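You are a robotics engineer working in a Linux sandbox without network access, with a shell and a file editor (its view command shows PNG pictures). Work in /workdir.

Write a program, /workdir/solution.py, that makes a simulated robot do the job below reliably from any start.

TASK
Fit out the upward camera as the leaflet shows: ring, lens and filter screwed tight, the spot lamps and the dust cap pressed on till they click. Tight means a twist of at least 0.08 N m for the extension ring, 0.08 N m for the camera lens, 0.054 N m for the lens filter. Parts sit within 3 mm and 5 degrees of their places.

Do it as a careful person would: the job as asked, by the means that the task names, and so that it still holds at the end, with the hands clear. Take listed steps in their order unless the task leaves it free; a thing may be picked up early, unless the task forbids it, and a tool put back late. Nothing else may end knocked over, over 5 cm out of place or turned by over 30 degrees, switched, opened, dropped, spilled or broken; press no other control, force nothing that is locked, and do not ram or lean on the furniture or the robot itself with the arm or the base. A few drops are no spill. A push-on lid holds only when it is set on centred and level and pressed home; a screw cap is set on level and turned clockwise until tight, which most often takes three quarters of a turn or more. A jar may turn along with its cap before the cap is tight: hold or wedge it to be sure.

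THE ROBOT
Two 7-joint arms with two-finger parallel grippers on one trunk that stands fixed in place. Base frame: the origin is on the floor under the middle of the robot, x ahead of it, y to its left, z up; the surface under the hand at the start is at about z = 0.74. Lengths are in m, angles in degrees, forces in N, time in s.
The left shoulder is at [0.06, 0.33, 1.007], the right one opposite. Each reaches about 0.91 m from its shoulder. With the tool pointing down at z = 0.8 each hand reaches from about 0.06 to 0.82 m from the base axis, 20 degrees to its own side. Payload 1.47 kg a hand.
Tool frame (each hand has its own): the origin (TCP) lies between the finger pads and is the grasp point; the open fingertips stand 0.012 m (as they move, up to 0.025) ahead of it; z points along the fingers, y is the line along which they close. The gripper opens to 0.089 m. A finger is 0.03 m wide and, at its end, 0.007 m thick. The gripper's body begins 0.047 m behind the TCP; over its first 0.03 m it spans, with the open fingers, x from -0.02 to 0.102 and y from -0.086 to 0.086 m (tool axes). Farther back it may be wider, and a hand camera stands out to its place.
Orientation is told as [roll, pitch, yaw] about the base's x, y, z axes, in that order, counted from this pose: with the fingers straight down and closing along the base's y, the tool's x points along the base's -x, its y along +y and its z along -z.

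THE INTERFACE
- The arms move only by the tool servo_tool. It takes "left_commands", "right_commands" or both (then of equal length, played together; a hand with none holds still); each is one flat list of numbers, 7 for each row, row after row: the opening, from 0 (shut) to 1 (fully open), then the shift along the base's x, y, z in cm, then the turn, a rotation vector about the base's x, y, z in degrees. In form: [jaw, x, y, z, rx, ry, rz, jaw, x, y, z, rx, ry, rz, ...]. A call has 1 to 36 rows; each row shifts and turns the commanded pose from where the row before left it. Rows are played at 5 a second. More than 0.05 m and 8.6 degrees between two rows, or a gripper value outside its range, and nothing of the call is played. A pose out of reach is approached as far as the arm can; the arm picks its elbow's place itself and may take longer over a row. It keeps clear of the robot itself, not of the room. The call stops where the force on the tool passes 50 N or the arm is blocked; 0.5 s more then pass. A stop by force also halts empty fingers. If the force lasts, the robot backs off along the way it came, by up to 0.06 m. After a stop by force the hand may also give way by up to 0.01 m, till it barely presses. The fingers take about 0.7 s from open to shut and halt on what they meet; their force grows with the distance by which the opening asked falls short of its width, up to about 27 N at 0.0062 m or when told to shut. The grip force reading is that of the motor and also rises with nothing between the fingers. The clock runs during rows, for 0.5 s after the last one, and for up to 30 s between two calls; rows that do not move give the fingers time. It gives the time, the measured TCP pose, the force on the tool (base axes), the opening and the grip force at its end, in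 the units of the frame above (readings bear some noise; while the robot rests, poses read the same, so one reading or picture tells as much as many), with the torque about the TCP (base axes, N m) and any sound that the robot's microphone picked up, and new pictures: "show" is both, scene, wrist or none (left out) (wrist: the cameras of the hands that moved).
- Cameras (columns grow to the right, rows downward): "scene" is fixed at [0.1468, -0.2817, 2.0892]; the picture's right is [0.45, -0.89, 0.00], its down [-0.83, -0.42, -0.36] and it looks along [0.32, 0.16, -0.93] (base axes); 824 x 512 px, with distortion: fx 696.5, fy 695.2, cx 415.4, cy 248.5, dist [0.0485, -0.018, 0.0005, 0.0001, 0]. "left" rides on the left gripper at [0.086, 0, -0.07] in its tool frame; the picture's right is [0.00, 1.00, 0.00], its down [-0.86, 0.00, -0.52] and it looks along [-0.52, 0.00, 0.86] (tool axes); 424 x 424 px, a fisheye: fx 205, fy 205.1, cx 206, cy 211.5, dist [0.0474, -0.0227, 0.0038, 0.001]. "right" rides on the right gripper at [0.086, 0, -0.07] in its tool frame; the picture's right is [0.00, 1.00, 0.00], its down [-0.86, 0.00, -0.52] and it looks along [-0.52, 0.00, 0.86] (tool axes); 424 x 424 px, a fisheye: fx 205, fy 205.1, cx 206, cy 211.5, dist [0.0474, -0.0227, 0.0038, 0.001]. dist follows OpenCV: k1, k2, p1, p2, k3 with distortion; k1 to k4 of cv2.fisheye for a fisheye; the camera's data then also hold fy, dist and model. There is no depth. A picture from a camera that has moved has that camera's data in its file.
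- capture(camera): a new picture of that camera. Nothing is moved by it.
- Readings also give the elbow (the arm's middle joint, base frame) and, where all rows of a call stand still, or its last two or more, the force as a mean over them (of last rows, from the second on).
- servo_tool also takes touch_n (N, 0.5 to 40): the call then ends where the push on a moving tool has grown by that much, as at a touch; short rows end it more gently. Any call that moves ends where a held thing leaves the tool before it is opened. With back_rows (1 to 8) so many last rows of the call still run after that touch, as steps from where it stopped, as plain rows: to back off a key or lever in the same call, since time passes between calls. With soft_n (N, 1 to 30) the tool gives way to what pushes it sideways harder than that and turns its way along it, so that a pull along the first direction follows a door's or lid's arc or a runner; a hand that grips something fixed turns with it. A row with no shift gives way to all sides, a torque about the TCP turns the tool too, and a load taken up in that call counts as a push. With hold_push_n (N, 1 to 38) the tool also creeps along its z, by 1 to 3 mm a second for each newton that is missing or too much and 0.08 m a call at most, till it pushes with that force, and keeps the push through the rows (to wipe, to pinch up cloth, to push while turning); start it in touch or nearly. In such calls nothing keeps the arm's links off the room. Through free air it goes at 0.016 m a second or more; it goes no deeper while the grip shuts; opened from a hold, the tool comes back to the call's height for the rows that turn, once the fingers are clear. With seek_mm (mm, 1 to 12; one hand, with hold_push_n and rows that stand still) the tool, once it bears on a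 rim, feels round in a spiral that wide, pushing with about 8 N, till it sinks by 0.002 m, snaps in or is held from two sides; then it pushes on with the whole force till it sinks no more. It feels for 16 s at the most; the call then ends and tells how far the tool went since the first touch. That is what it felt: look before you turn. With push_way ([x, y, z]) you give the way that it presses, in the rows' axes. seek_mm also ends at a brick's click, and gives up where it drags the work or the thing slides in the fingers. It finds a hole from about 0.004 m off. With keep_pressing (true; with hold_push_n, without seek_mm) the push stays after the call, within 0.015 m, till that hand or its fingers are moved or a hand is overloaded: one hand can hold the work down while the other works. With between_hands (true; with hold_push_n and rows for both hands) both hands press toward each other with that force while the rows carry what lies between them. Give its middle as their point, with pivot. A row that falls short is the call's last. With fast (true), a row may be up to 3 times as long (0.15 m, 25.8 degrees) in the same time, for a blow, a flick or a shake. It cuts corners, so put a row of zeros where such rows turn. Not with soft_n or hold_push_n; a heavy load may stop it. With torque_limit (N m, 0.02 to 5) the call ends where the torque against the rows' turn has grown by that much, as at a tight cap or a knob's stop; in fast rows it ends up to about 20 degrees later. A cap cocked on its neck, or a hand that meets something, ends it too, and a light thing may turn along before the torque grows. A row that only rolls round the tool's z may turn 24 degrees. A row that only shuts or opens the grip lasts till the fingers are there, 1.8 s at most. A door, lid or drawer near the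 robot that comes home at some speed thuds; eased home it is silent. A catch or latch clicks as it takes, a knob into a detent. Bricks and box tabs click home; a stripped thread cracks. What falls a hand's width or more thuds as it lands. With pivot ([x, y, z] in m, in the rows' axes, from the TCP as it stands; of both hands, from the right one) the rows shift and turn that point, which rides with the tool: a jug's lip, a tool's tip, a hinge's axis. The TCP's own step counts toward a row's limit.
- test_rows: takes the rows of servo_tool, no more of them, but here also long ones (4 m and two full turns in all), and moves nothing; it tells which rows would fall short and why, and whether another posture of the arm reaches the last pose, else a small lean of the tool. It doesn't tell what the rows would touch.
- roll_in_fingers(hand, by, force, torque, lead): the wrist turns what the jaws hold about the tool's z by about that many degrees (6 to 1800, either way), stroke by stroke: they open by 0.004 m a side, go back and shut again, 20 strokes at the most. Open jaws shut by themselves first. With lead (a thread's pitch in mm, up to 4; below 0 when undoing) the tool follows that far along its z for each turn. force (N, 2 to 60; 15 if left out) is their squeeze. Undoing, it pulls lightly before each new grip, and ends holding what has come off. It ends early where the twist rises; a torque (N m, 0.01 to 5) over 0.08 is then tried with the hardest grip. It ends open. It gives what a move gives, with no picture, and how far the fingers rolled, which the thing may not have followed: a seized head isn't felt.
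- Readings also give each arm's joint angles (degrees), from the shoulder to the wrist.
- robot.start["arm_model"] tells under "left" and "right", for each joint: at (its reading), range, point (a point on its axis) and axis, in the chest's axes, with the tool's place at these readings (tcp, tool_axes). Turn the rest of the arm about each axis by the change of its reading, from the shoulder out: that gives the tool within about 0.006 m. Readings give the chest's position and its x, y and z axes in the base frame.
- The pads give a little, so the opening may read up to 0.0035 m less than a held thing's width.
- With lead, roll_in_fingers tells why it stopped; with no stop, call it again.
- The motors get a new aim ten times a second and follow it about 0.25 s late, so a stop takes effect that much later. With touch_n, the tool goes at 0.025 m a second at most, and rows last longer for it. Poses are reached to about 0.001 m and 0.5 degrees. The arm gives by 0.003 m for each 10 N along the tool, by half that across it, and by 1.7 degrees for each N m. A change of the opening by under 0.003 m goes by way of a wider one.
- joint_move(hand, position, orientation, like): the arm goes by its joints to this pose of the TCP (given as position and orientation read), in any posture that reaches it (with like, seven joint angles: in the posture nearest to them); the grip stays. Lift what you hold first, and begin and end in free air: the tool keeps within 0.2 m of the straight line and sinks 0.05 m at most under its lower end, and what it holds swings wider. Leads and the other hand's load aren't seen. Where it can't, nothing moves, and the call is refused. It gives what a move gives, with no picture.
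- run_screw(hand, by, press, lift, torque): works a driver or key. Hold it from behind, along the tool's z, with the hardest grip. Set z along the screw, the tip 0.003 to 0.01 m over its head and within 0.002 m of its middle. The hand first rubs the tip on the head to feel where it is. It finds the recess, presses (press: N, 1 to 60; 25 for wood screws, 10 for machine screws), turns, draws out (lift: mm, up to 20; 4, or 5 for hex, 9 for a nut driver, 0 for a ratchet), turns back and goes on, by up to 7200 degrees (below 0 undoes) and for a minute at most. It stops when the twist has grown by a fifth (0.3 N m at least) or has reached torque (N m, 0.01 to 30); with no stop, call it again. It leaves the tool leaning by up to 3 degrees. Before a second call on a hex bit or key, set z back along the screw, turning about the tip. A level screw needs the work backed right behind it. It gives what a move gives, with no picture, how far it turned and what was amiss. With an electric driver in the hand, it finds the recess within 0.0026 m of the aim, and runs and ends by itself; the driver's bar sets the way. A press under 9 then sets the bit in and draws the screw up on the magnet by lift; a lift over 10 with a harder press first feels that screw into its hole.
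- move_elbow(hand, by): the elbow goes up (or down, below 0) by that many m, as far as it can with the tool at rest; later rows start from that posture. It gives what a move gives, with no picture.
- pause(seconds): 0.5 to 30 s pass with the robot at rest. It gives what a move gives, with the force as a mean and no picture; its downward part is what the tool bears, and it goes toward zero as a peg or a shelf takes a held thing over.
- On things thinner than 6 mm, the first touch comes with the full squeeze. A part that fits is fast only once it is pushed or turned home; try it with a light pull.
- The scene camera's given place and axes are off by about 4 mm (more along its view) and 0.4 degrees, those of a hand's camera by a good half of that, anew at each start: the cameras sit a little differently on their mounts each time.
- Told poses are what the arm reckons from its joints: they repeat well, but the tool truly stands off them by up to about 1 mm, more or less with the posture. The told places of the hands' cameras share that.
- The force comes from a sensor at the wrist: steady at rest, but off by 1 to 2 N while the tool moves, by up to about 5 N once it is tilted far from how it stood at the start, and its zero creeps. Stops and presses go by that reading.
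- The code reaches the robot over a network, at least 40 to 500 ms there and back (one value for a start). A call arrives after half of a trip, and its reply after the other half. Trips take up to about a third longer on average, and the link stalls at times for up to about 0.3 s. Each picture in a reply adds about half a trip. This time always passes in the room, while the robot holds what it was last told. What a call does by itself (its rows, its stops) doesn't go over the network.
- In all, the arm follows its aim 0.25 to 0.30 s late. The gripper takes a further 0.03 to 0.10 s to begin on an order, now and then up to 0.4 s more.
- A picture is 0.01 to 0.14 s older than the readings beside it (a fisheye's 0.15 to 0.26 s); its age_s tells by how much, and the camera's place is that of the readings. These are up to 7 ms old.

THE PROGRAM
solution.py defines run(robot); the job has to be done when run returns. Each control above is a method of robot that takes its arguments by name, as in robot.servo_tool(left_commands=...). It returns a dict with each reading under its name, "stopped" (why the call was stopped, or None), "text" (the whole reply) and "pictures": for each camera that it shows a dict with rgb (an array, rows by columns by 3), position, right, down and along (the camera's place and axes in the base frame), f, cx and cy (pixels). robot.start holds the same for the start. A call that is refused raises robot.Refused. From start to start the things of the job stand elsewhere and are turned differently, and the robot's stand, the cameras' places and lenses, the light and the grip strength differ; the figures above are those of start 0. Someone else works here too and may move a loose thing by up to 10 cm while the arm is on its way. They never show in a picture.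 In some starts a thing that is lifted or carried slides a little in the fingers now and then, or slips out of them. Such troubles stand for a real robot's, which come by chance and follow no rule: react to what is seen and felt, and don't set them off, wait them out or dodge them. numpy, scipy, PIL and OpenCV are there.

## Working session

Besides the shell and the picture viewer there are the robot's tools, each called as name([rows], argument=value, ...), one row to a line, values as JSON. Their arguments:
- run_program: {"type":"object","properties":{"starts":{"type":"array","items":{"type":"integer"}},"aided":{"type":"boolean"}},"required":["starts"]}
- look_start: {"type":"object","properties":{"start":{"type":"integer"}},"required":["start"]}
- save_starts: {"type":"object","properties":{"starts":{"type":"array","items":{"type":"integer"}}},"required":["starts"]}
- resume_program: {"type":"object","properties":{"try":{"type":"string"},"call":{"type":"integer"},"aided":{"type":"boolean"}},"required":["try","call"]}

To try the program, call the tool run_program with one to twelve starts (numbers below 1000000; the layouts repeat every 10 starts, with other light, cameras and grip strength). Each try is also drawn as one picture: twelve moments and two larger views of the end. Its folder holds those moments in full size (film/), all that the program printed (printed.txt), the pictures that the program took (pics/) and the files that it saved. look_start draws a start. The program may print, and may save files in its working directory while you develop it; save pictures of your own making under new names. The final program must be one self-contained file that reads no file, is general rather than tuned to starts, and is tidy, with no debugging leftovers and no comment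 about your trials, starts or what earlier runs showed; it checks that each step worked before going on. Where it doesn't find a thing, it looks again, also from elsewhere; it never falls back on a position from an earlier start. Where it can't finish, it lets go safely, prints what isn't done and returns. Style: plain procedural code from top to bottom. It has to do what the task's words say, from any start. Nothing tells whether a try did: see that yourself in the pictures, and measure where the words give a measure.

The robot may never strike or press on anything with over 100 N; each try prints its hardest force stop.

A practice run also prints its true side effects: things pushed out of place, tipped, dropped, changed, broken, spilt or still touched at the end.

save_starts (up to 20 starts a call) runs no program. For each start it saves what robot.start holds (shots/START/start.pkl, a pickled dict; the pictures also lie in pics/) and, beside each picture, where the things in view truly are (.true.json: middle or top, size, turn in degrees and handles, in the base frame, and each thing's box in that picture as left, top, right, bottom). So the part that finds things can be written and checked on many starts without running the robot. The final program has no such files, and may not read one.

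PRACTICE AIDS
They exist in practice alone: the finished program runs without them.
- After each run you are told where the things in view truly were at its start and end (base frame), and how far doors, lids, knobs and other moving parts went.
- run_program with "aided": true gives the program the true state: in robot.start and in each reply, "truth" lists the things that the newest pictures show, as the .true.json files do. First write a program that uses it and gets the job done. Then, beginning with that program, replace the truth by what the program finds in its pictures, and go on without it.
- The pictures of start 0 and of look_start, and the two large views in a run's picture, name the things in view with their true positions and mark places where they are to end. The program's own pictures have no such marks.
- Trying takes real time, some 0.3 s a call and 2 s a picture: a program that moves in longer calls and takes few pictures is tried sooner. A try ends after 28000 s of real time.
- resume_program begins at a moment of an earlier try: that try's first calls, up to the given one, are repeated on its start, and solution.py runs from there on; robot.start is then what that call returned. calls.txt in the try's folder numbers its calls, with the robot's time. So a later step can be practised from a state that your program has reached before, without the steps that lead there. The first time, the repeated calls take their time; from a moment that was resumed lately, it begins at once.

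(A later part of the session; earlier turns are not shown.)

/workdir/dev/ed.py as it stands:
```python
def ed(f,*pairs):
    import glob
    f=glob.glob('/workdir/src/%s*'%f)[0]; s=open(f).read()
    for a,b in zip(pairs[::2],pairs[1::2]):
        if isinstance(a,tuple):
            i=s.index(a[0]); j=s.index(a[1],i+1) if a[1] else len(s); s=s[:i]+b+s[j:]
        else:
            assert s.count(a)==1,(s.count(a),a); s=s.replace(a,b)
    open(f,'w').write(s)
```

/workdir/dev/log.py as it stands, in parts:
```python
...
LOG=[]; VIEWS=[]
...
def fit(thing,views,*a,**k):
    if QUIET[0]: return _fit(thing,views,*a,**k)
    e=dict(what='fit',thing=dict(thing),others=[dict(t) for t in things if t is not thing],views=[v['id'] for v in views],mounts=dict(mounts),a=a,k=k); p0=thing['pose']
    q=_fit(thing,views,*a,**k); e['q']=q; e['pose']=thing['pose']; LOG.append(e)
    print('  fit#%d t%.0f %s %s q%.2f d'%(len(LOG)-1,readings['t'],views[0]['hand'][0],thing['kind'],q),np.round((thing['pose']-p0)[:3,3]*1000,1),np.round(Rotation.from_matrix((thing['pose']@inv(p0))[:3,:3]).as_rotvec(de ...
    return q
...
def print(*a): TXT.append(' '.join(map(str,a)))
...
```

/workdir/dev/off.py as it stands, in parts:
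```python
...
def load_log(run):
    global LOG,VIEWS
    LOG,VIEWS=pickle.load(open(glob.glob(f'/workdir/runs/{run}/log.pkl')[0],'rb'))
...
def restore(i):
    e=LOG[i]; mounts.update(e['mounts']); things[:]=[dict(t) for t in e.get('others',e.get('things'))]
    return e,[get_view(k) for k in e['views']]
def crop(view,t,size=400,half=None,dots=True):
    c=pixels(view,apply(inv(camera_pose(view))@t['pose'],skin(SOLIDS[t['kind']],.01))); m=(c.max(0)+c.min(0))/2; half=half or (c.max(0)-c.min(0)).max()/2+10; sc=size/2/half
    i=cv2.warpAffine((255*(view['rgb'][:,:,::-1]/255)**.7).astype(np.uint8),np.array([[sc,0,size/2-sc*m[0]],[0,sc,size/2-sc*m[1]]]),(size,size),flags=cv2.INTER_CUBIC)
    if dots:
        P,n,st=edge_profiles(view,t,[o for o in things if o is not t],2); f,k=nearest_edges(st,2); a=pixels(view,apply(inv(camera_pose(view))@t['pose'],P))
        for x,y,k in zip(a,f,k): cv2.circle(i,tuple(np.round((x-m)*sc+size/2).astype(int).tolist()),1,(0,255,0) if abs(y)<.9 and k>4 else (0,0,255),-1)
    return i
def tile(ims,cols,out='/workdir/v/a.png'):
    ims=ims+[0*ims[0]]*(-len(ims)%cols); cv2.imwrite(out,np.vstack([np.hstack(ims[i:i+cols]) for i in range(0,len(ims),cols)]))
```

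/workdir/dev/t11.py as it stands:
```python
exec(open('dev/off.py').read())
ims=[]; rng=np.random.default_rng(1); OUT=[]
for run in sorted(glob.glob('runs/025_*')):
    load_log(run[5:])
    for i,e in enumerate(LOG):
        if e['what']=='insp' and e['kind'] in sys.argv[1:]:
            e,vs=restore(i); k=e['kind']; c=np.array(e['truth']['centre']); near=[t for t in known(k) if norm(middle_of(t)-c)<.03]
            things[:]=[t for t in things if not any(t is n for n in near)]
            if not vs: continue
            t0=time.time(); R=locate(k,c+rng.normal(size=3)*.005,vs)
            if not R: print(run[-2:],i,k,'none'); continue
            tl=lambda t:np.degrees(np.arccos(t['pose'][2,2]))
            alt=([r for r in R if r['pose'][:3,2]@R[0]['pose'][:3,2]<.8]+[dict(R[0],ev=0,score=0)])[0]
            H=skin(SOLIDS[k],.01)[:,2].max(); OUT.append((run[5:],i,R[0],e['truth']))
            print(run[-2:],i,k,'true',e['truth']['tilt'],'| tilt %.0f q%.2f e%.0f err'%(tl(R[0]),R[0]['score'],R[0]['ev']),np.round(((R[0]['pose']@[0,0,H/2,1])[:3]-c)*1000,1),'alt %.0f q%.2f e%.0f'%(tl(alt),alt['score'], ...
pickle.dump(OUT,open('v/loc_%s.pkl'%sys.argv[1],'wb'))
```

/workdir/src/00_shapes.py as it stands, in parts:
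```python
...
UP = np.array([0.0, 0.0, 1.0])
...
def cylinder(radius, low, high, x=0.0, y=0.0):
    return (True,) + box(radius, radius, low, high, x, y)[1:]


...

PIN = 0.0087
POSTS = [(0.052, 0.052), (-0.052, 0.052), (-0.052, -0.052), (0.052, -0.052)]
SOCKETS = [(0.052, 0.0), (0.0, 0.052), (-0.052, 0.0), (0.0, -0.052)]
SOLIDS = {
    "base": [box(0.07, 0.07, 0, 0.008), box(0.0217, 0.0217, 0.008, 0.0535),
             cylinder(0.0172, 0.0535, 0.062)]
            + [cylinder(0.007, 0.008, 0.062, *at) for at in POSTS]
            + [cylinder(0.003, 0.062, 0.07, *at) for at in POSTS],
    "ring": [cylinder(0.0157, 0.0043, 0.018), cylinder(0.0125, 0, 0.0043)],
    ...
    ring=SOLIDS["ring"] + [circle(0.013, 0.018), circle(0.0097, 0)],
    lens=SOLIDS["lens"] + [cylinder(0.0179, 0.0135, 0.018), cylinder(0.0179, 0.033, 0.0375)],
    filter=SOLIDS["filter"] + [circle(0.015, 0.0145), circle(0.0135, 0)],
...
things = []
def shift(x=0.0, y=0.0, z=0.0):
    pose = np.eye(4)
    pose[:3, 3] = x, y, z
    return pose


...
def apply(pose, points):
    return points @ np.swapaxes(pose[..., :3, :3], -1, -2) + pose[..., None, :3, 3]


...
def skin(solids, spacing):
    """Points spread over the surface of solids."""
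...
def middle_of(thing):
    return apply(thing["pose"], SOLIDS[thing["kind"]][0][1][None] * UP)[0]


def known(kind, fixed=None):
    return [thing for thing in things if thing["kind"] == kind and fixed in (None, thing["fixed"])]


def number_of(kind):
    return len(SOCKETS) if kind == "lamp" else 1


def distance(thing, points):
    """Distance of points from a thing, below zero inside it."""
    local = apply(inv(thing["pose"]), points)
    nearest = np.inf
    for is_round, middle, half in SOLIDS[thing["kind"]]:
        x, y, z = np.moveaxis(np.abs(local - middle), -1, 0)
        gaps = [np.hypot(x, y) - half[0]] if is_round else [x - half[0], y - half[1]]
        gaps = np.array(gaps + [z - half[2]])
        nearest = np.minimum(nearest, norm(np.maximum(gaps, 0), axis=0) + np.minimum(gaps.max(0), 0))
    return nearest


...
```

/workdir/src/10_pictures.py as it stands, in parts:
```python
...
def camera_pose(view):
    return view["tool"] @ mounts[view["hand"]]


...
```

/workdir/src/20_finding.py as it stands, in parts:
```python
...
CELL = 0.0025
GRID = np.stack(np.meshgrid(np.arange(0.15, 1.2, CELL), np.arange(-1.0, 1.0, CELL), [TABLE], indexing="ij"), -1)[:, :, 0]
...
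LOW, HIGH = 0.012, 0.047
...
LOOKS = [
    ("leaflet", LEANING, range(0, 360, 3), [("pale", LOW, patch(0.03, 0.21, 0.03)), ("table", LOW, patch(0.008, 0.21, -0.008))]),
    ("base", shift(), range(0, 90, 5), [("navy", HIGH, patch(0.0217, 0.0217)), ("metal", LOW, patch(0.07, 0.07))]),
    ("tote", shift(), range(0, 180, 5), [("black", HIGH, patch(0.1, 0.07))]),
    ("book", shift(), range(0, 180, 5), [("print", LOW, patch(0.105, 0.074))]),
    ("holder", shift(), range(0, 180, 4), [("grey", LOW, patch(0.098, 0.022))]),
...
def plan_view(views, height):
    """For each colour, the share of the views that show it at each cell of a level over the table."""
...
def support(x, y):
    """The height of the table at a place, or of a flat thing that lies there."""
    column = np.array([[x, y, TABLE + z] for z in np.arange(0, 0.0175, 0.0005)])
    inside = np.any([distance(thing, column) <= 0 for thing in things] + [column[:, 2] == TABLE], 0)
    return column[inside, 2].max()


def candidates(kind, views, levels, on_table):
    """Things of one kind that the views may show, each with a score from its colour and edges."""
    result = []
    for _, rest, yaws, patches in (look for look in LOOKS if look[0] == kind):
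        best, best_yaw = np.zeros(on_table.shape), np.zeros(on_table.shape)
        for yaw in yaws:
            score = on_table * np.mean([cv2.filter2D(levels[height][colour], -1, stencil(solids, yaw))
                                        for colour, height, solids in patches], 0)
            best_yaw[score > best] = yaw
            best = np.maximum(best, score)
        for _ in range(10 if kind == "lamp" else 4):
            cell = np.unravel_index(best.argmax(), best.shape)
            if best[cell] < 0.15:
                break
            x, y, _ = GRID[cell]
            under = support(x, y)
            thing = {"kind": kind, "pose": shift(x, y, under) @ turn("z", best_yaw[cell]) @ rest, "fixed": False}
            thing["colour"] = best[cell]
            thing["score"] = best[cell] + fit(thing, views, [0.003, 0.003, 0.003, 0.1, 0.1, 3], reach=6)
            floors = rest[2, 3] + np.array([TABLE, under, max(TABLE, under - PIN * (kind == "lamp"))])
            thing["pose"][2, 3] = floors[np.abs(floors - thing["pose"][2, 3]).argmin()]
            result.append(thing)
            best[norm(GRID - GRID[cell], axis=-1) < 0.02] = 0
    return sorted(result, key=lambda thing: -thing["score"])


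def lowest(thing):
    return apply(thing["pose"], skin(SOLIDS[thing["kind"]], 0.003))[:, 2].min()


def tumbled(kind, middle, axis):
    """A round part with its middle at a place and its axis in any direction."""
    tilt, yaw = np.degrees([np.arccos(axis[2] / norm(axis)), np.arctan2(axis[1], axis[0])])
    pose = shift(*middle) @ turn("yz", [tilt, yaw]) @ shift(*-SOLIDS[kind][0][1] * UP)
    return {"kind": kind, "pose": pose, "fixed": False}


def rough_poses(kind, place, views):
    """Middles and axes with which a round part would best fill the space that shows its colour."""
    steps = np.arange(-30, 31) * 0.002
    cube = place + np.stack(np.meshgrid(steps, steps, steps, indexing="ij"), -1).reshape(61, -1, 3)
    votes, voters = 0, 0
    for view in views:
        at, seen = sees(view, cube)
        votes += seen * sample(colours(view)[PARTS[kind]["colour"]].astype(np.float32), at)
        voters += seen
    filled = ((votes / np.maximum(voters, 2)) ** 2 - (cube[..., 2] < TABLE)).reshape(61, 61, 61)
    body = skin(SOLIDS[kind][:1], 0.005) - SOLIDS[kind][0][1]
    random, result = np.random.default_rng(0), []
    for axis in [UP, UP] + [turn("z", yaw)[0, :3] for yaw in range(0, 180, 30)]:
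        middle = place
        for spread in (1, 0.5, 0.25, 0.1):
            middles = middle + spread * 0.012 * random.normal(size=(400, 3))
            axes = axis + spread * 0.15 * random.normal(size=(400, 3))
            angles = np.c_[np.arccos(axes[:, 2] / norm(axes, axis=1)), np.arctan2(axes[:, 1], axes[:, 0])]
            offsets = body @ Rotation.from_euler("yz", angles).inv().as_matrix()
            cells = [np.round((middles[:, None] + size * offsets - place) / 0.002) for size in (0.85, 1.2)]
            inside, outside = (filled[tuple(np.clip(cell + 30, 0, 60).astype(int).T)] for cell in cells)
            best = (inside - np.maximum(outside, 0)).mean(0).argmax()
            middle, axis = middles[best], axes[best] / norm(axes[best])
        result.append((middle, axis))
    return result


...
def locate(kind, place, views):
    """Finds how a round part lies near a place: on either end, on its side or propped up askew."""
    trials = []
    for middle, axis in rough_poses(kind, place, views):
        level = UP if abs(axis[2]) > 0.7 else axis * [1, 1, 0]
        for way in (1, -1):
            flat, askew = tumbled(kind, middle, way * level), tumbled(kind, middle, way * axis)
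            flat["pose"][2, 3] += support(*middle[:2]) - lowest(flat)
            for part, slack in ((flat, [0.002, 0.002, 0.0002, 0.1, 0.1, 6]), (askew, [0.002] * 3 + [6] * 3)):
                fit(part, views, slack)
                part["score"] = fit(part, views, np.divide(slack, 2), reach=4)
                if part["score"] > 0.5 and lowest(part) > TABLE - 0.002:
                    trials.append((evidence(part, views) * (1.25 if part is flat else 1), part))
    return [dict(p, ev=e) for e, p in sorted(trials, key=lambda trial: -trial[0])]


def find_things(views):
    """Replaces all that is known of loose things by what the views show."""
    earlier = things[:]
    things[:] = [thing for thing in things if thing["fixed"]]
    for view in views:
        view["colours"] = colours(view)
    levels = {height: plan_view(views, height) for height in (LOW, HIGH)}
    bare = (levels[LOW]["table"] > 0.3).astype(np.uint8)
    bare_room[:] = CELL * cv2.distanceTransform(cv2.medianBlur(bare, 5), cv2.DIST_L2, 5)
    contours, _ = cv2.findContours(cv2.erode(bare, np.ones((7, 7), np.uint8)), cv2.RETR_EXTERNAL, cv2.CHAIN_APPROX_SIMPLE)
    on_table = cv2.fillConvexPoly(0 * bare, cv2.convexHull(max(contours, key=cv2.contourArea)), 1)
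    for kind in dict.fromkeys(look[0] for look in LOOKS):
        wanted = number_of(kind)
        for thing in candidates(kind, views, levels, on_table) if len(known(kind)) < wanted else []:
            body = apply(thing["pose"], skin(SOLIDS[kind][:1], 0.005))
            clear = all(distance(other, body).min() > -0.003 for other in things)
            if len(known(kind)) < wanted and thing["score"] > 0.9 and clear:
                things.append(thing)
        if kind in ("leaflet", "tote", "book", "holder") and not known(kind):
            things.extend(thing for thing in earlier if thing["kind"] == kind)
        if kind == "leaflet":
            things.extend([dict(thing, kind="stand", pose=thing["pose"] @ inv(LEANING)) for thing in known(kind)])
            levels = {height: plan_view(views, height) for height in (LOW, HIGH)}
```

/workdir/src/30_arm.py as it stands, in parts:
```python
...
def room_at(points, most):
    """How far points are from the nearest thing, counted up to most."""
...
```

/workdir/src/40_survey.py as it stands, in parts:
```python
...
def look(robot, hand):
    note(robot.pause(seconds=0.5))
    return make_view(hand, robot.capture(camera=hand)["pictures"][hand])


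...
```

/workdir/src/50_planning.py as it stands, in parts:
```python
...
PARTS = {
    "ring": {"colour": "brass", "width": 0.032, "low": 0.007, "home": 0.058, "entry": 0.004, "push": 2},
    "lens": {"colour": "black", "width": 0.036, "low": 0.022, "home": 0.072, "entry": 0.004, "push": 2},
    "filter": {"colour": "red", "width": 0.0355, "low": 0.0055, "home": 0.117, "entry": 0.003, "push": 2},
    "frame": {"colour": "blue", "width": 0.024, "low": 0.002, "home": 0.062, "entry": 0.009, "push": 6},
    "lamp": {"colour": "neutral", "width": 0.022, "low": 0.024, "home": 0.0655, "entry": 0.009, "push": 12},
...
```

```bash
cd /workdir && python - <<'E'
exec(open('dev/ed.py').read())
ed('00','cylinder(0.0179, 0.0135, 0.018), cylinder(0.0179, 0.033, 0.0375)','cylinder(0.0179, 0.0165, 0.0218), cylinder(0.0179, 0.0365, 0.04)')
E
cat dev/st.py; cat > dev/t13.py <<'E'
exec(open('dev/off.py').read())
import collections
S=collections.defaultdict(list)
for run in sorted(glob.glob('runs/024_*')):
    load_log(run[5:])
    for i,e in enumerate(LOG):
        if e['what']=='fit' and e['thing']['kind'] in sys.argv[1:]:
            e,vs=restore(i); t=dict(e['thing']); q=fit(t,vs,*e['a'],**e['k'])
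            S[t['kind'],tuple(np.round(e['a'][0][:3],4))].append(np.r_[e['q'],q,(t['pose']-e['pose'])[:3,3]*1000,(t['pose']-e['thing']['pose'])[:3,3]*1000,(e['pose']-e['thing']['pose'])[:3,3]*1000])
for k,v in S.items():
    v=np.array(v); print(k[0],np.array(k[1]),len(v),'q old/new med',np.median(v[:,:2],0).round(2),'p10',np.percentile(v[:,:2],10,0).round(2),'diff',np.median(np.abs(v[:,2:5]),0).round(2),'move new',np.median(np.abs(v[:,5:8]),0).round(2),'old',np.median(np.abs(v[:,8:]),0).round(2))
E
python dev/t13.py lens ring filter cap lamp & python dev/t11.py lens; wait
```

```text
exec(open('dev/off.py').read())
import collections
S=collections.defaultdict(list)
for run in sorted(glob.glob('runs/'+sys.argv[1])):
    load_log(run[5:])
    for i,e in enumerate(LOG):
        if e['what']!='fit': continue
        k=e['thing']['kind']; sl=e['a'][0]
        if len(e['a'])>1:
            T=e['a'][1]; d=T[:3,:3].T@(e['pose']-e['thing']['pose'])[:3,3]*1000; r=T[:3,:3].T@Rotation.from_matrix((e['pose']@inv(e['thing']['pose']))[:3,:3]).as_rotvec(degrees=True)
            S[k,'kept' if sl[0]<.001 else 'slid'].append((e['q'],*d,r[1],run[-2:],i))
        else: S[k,{0.0015:'table',0.0008:'seat',0.001:'after'}.get(sl[0],'cal') if len(e['views'])==1 else 'cal'].append((e['q'],*(e['pose']-e['thing']['pose'])[:3,3]*1000,0,run[-2:],i))
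np.set_printoptions(precision=2)
for k in sorted(S):
    a=np.array([x[:5] for x in S[k]]); print(k,len(a),'q',np.percentile(a[:,0],[0,10,50]),'mean',a[:,1:].mean(0),'sd',a[:,1:].std(0),'max',np.abs(a[:,1:]).max(0),S[k][a[:,0].argmin()][5:],S[k][norm(a[:,1:4],axis=1).argmax()][5:])
ring [0.0015 0.0015 0.0003] 30 q old/new med [0.89 0.84] p10 [0.32 0.28] diff [0.1  0.07 0.03] move new [0.27 0.26 0.04] old [0.33 0.24 0.03]
ring [0.0003 0.0001 0.0003] 22 q old/new med [0.9  0.78] p10 [0.79 0.73] diff [0.01 0.02 0.03] move new [0.09 0.05 0.11] old [0.08 0.06 0.08]
ring [0.002  0.0002 0.003 ] 22 q old/new med [0.91 0.8 ] p10 [0.83 0.75] diff [0.08 0.08 0.28] move new [0.35 0.32 0.68] old [0.3  0.28 0.48]
ring [0.001 0.001 0.002] 12 q old/new med [0.86 0.83] p10 [0.74 0.76] diff [0.2  0.12 0.27] move new [0.16 0.15 0.39] old [0.22 0.18 0.4 ]
lens [0.0015 0.0015 0.0003] 30 q old/new med [0.95 0.92] p10 [0.35 0.32] diff [0.17 0.05 0.03] move new [0.19 0.31 0.08] old [0.21 0.21 0.07]
lens [0.001 0.001 0.002] 12 q old/new med [0.89 0.87] p10 [0.47 0.57] diff [0.07 0.09 0.26] move new [0.45 0.36 0.57] old [0.39 0.25 0.42]
lens [0.0003 0.0001 0.0003] 20 q old/new med [0.79 0.82] p10 [0.69 0.78] diff [0.03 0.04 0.04] move new [0.1  0.12 0.07] old [0.08 0.08 0.07]
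lens [0.002  0.0002 0.003 ] 20 q old/new med [0.79 0.85] p10 [0.71 0.78] diff [0.1  0.06 0.15] move new [0.22 0.19 0.22] old [0.31 0.23 0.42]
filter [0.0015 0.0015 0.0003] 20 q old/new med [0.84 0.84] p10 [0.75 0.75] diff [0.03 0.02 0.01] move new [0.17 0.2  0.07] old [0.17 0.22 0.08]
filter [0.0003 0.0001 0.0003] 20 q old/new med [0.69 0.71] p10 [0.56 0.6 ] diff [0.01 0.01 0.01] move new [0.09 0.07 0.09] old [0.08 0.06 0.07]
filter [0.002  0.0002 0.003 ] 20 q old/new med [0.77 0.78] p10 [0.72 0.7 ] diff [0.07 0.05 0.13] move new [0.45 0.44 0.74] old [0.44 0.37 0.68]
filter [0.001 0.001 0.002] 10 q old/new med [0.8 0.8] p10 [0.71 0.72] diff [0.03 0.06 0.1 ] move new [0.39 0.26 0.75] old [0.34 0.32 0.8 ]
lamp [0.0015 0.0015 0.0003] 86 q old/new med [0.67 0.7 ] p10 [0.59 0.59] diff [0.04 0.04 0.01] move new [0.34 0.28 0.03] old [0.31 0.28 0.03]
lamp [0.0003 0.0001 0.0003] 88 q old/new med [0.65 0.65] p10 [0.52 0.53] diff [0.01 0.01 0.02] move new [0.06 0.05 0.09] old [0.05 0.05 0.08]
lamp [0.002  0.0002 0.003 ] 88 q old/new med [0.68 0.69] p10 [0.57 0.56] diff [0.05 0.04 0.14] move new [0.37 0.3  0.46] old [0.39 0.27 0.5 ]
lamp [0.001 0.001 0.002] 43 q old/new med [0.69 0.7 ] p10 [0.6  0.62] diff [0.06 0.06 0.12] move new [0.4  0.44 0.37] old [0.38 0.47 0.51]
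cap [0.0015 0.0015 0.0003] 21 q old/new med [0.95 0.95] p10 [0.9 0.9] diff [0. 0. 0.] move new [0.28 0.19 0.06] old [0.28 0.19 0.06]
cap [0.0003 0.0001 0.0003] 20 q old/new med [0.75 0.75] p10 [0.66 0.66] diff [0. 0. 0.] move new [0.06 0.04 0.15] old [0.06 0.04 0.15]
cap [0.002  0.0002 0.003 ] 20 q old/new med [0.73 0.73] p10 [0.67 0.67] diff [0. 0. 0.] move new [0.67 0.43 1.04] old [0.67 0.43 1.04]
cap [0.001 0.001 0.002] 10 q old/new med [0.89 0.89] p10 [0.84 0.84] diff [0. 0. 0.] move new [0.24 0.22 0.5 ] old [0.24 0.22 0.5 ]
52 16 lens true 90 | tilt 90 q0.71 e355 err [ 0.6  0.2 -0.6] alt 90 q0.00 e0 18s
54 16 lens true 90 | tilt 90 q0.76 e618 err [ 0.5 -0.4 -0. ] alt 90 q0.56 e314 23s
57 16 lens true 90 | tilt 90 q0.76 e600 err [-0.1  0.8 -0.8] alt 90 q0.57 e287 12s
58 16 lens true 90 | tilt 90 q0.78 e607 err [-0.2 -0.4 -0.1] alt 90 q0.59 e317 12s
59 16 lens true 90 | tilt 90 q0.78 e643 err [-0.3  0.1 -0.5] alt 90 q0.58 e325 12s
```

```bash
cd /workdir && cp -r src src_bak_$(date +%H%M) && python - <<'E'
exec(open('dev/ed.py').read())
ed('20',
'''            thing["colour"] = best[cell]
''','',
'''def rough_poses(''','''def resting(kind, place, axis):
    """A round part that rests on a place, with its axis in any direction."""
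    part = tumbled(kind, place, axis)
    return dict(part, pose=shift(z=place[2] - lowest(part)) @ part["pose"])


def rough_poses(''',
'''            flat, askew = tumbled(kind, middle, way * level), tumbled(kind, middle, way * axis)
            flat["pose"][2, 3] += support(*middle[:2]) - lowest(flat)
''','''            flat = resting(kind, [*middle[:2], support(*middle[:2])], way * level)
            askew = tumbled(kind, middle, way * axis)
''',
'''    return [dict(p, ev=e) for e, p in sorted(trials, key=lambda trial: -trial[0])]
''','''    return max(trials, key=lambda trial: trial[0])[1] if trials else None


def stands_clear(thing):
    """Whether a thing can be there without cutting into those that are known."""
    body = apply(thing["pose"], skin(SOLIDS[thing["kind"]][:1], 0.005))
    return all(distance(other, body).min() > -0.003 for other in things)
''',
('def find_things(views):','    earlier = '),'''def find_things(views, wary=False):
    """Replaces all that is known of loose things by what the views show; gives the doubtful finds.

    When wary, a round part that is not where it was before counts as doubtful: it may have tumbled.
    """
''',
('    for kind in dict.fromkeys','        if kind in ("leaflet"'),'''    doubtful = []
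    for kind in dict.fromkeys(look[0] for look in LOOKS):
        places = [middle_of(thing) for thing in earlier if thing["kind"] == kind]
        for thing in candidates(kind, views, levels, on_table) if is_missing(kind) else []:
            moved = all(norm(middle_of(thing) - place) > 0.008 for place in places)
            sure = thing["score"] > 0.9 and stands_clear(thing) and not (wary and moved and kind in ROUND)
            if sure and is_missing(kind):
                things.append(thing)
            elif kind in ROUND:
                doubtful.append(thing)
''',
'''            levels = {height: plan_view(views, height) for height in (LOW, HIGH)}

''','''            levels = {height: plan_view(views, height) for height in (LOW, HIGH)}
    return doubtful

''')
ed('00','''def distance(thing''','''def is_missing(kind):
    return len(known(kind)) < number_of(kind)


def distance(thing''','''PIN = 0.0087
''','''ROUND = ("ring", "lens", "filter", "lamp", "cap")
PIN = 0.0087
''')
E
cat > dev/t14.py <<'E'
exec(open('dev/off.py').read())
for run in sorted(glob.glob('runs/025_*'))[int(sys.argv[1])::2]:
    load_log(run[5:])
    i=[i for i,e in enumerate(LOG) if e['what']=='find'][-1]
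    e,vs=restore(i); D=find_things(vs,True); out=[run[-2:]+' missing '+str([k for k in PARTS if is_missing(k)])]
    for k in ROUND:
        T=[e['truth'] for e in LOG if e['what']=='insp' and e['kind']==k]
        if not T: continue
        out.append('  %s %s: '%(k,[(np.round(t['centre'],2).tolist(),t['tilt']) for t in T])+' '.join('%.2f/%.0f/%.0f'%(d['score'],1000*min(norm(middle_of(d)-t['centre']) for t in T),1000*room_at(middle_of(d)[None],.05)[0]) for d in [d for d in D if d['kind']==k and room_at(middle_of(d)[None],.05)[0]>0][:6]))
    print('\n'.join(out))
E
python dev/t14.py 0 > v/o0 & python dev/t14.py 1 > v/o1; wait; cat v/o0 v/o1
```

```text
50 missing ['ring', 'lens', 'filter', 'lamp', 'cap']
  ring [([0.62, -0.24, 0.76], 90)]: 1.24/6/18 0.87/287/33 0.83/298/32
  filter [([0.62, 0.19, 0.76], 90)]: 0.79/731/9 0.64/706/9 0.54/683/9
  lamp [([0.46, 0.13, 0.75], 90), ([0.59, -0.15, 0.75], 90)]: 1.26/4/41 1.19/4/50 0.78/373/27 0.75/356/19 0.74/134/3 0.72/152/3
  cap [([0.49, 0.02, 0.75], 0)]: 1.86/1/30 1.13/1/30 1.10/1/30 0.55/7/37
54 missing ['ring', 'lens', 'filter', 'lamp', 'cap']
  ring [([0.75, 0.11, 0.75], 0)]: 1.54/2/44 0.87/256/17 0.82/242/32
  lens [([0.64, -0.09, 0.76], 90)]: 1.15/2/28 0.65/362/50 0.54/803/50 0.51/823/50
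  filter [([0.52, -0.05, 0.75], 180)]: 1.60/2/34 0.71/616/9 0.48/573/9
  lamp [([0.78, 0.08, 0.75], 90), ([0.74, 0.26, 0.75], 90)]: 1.37/4/50 1.35/5/50 0.86/383/28 0.84/405/28 0.82/401/17 0.77/155/3
  cap [([0.59, -0.07, 0.75], 0)]: 1.86/1/25 1.13/1/25 0.61/5/25 0.50/8/22
58 missing ['ring', 'lens', 'filter', 'lamp', 'cap']
  ring [([0.68, -0.02, 0.76], 90)]: 1.25/5/16 1.18/288/20 1.06/277/25
  lens [([0.68, 0.3, 0.76], 90)]: 1.17/2/50 0.84/323/2 0.58/870/50 0.55/866/50
  lamp [([0.41, 0.19, 0.75], 90)]: 1.18/5/50 0.77/385/3 0.76/324/3 0.73/627/3 0.68/307/9 0.68/520/22
  cap [([0.52, -0.26, 0.75], 180)]: 1.58/1/24 0.41/27/21 0.41/25/19 0.37/22/2
52 missing ['ring', 'lens', 'filter', 'lamp', 'cap']
  ring [([0.66, 0.03, 0.76], 0)]: 1.21/1/11 0.82/142/29 0.75/155/41
  lens [([0.88, 0.36, 0.76], 90)]: 0.52/247/50 0.50/205/50 0.48/193/47
  filter [([0.5, -0.11, 0.75], 180)]: 1.49/2/50 0.69/654/9 0.51/628/9
  lamp [([0.43, 0.22, 0.75], 90)]: 1.19/5/50 0.88/335/4 0.80/810/27 0.78/823/28 0.77/314/2 0.76/794/28
  cap [([0.63, -0.12, 0.75], 0)]: 1.86/1/35 1.18/1/35 1.15/1/35 0.77/2/33
57 missing ['ring', 'lens', 'filter', 'lamp', 'cap']
  ring [([0.8, -0.07, 0.75], 0)]: 1.60/2/24 0.95/225/28
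  lens [([0.48, 0.04, 0.76], 90)]: 1.27/3/46 0.68/627/11 0.54/246/50 0.52/693/50
  filter [([0.62, -0.18, 0.75], 0)]: 1.50/2/22 0.79/447/9 0.75/396/9 0.58/429/9
  lamp [([0.65, -0.05, 0.75], 90), ([0.66, -0.11, 0.75], 90)]: 1.38/4/49 1.25/5/15 0.90/587/3 0.74/19/11 0.73/324/27 0.73/159/12
  cap [([0.58, -0.05, 0.76], 90)]: 0.57/16/20
59 missing ['ring', 'lens', 'filter', 'lamp', 'cap']
  ring [([0.63, -0.18, 0.76], 90)]: 1.11/5/50 0.85/45/38
  lens [([0.71, -0.88, 0.76], 90)]: 0.82/1217/11 0.71/1376/7 0.68/1202/36 0.55/957/50
  filter [([0.62, -0.02, 0.77], 90)]: 0.78/640/9 0.64/609/9 0.55/626/9
  lamp [([0.69, -0.24, 0.75], 90)]: 1.34/5/19 1.12/619/4 0.99/635/6 0.77/233/7 0.73/262/27 0.72/348/13
  cap [([0.67, -0.19, 0.75], 0)]: 1.77/1/42 1.06/1/42 1.04/1/42 1.02/1/42
```

```bash
cd /workdir && python - <<'E'
exec(open('dev/ed.py').read())
ed('20','range(10 if kind == "lamp" else 4)','range(10 if kind in ROUND else 4)')
E
cat > dev/t15.py <<'E'
exec(open('dev/off.py').read())
ims=[]
for run,k in (('025_start50','filter'),('025_start59','filter'),('025_start57','cap'),('025_start52','lens')):
    load_log(run)
    i=[i for i,e in enumerate(LOG) if e['what']=='find'][-1]
    e,vs=restore(i); t0=time.time(); D=find_things(vs,True); print(time.time()-t0)
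    c=np.array([e['truth'] for e in LOG if e['what']=='insp' and e['kind']==k][0]['centre'])
    print(k,' '.join('%.2f/%.0f/%.0f'%(d['score'],1000*norm(middle_of(d)-c),1000*room_at(middle_of(d)[None],.05)[0]) for d in D if d['kind']==k))
    m=plan_view(vs,LOW)[PARTS[k]['colour']]; a,b=np.round((c[:2]-GRID[0,0,:2])/CELL).astype(int)
    ims.append(cv2.resize(cv2.cvtColor((255*m[a-30:a+30,b-30:b+30]).astype(np.uint8),cv2.COLOR_GRAY2BGR),(300,300)))
    vs.sort(key=lambda v:norm(camera_pose(v)[:3,3]-c))
    ims+=[crop(v,tumbled(k,c,UP),300,half=35,dots=False) for v in vs[:4]]
tile(ims,5)
E
python dev/t15.py
```

```text
21.402779817581177
filter 0.88/9/50 0.79/580/-7 0.79/731/9 0.78/652/-7 0.64/706/9 0.63/601/9 0.62/571/9 0.54/683/9 0.51/638/-7 0.45/668/14
21.313541889190674
filter 0.91/563/-7 0.78/640/9 0.76/498/9 0.66/485/9 0.64/609/9 0.64/511/9 0.62/9/9 0.59/585/9 0.55/626/9 0.47/556/9
20.225132942199707
cap 0.57/16/20
20.37687063217163
lens 1.07/3/9 1.03/135/-16 1.03/63/-17 0.85/441/-18 0.79/141/-11 0.73/185/6 0.68/432/-15 0.64/163/14 0.52/171/-4 0.52/247/50 0.50/205/50 0.48/193/47 0.45/146/-20 0.44/1058/50 0.44/244/50 0.43/979/50 0.43/45/-20 0.43/1013/50 0.42/990/50 0.42/1037/50
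```

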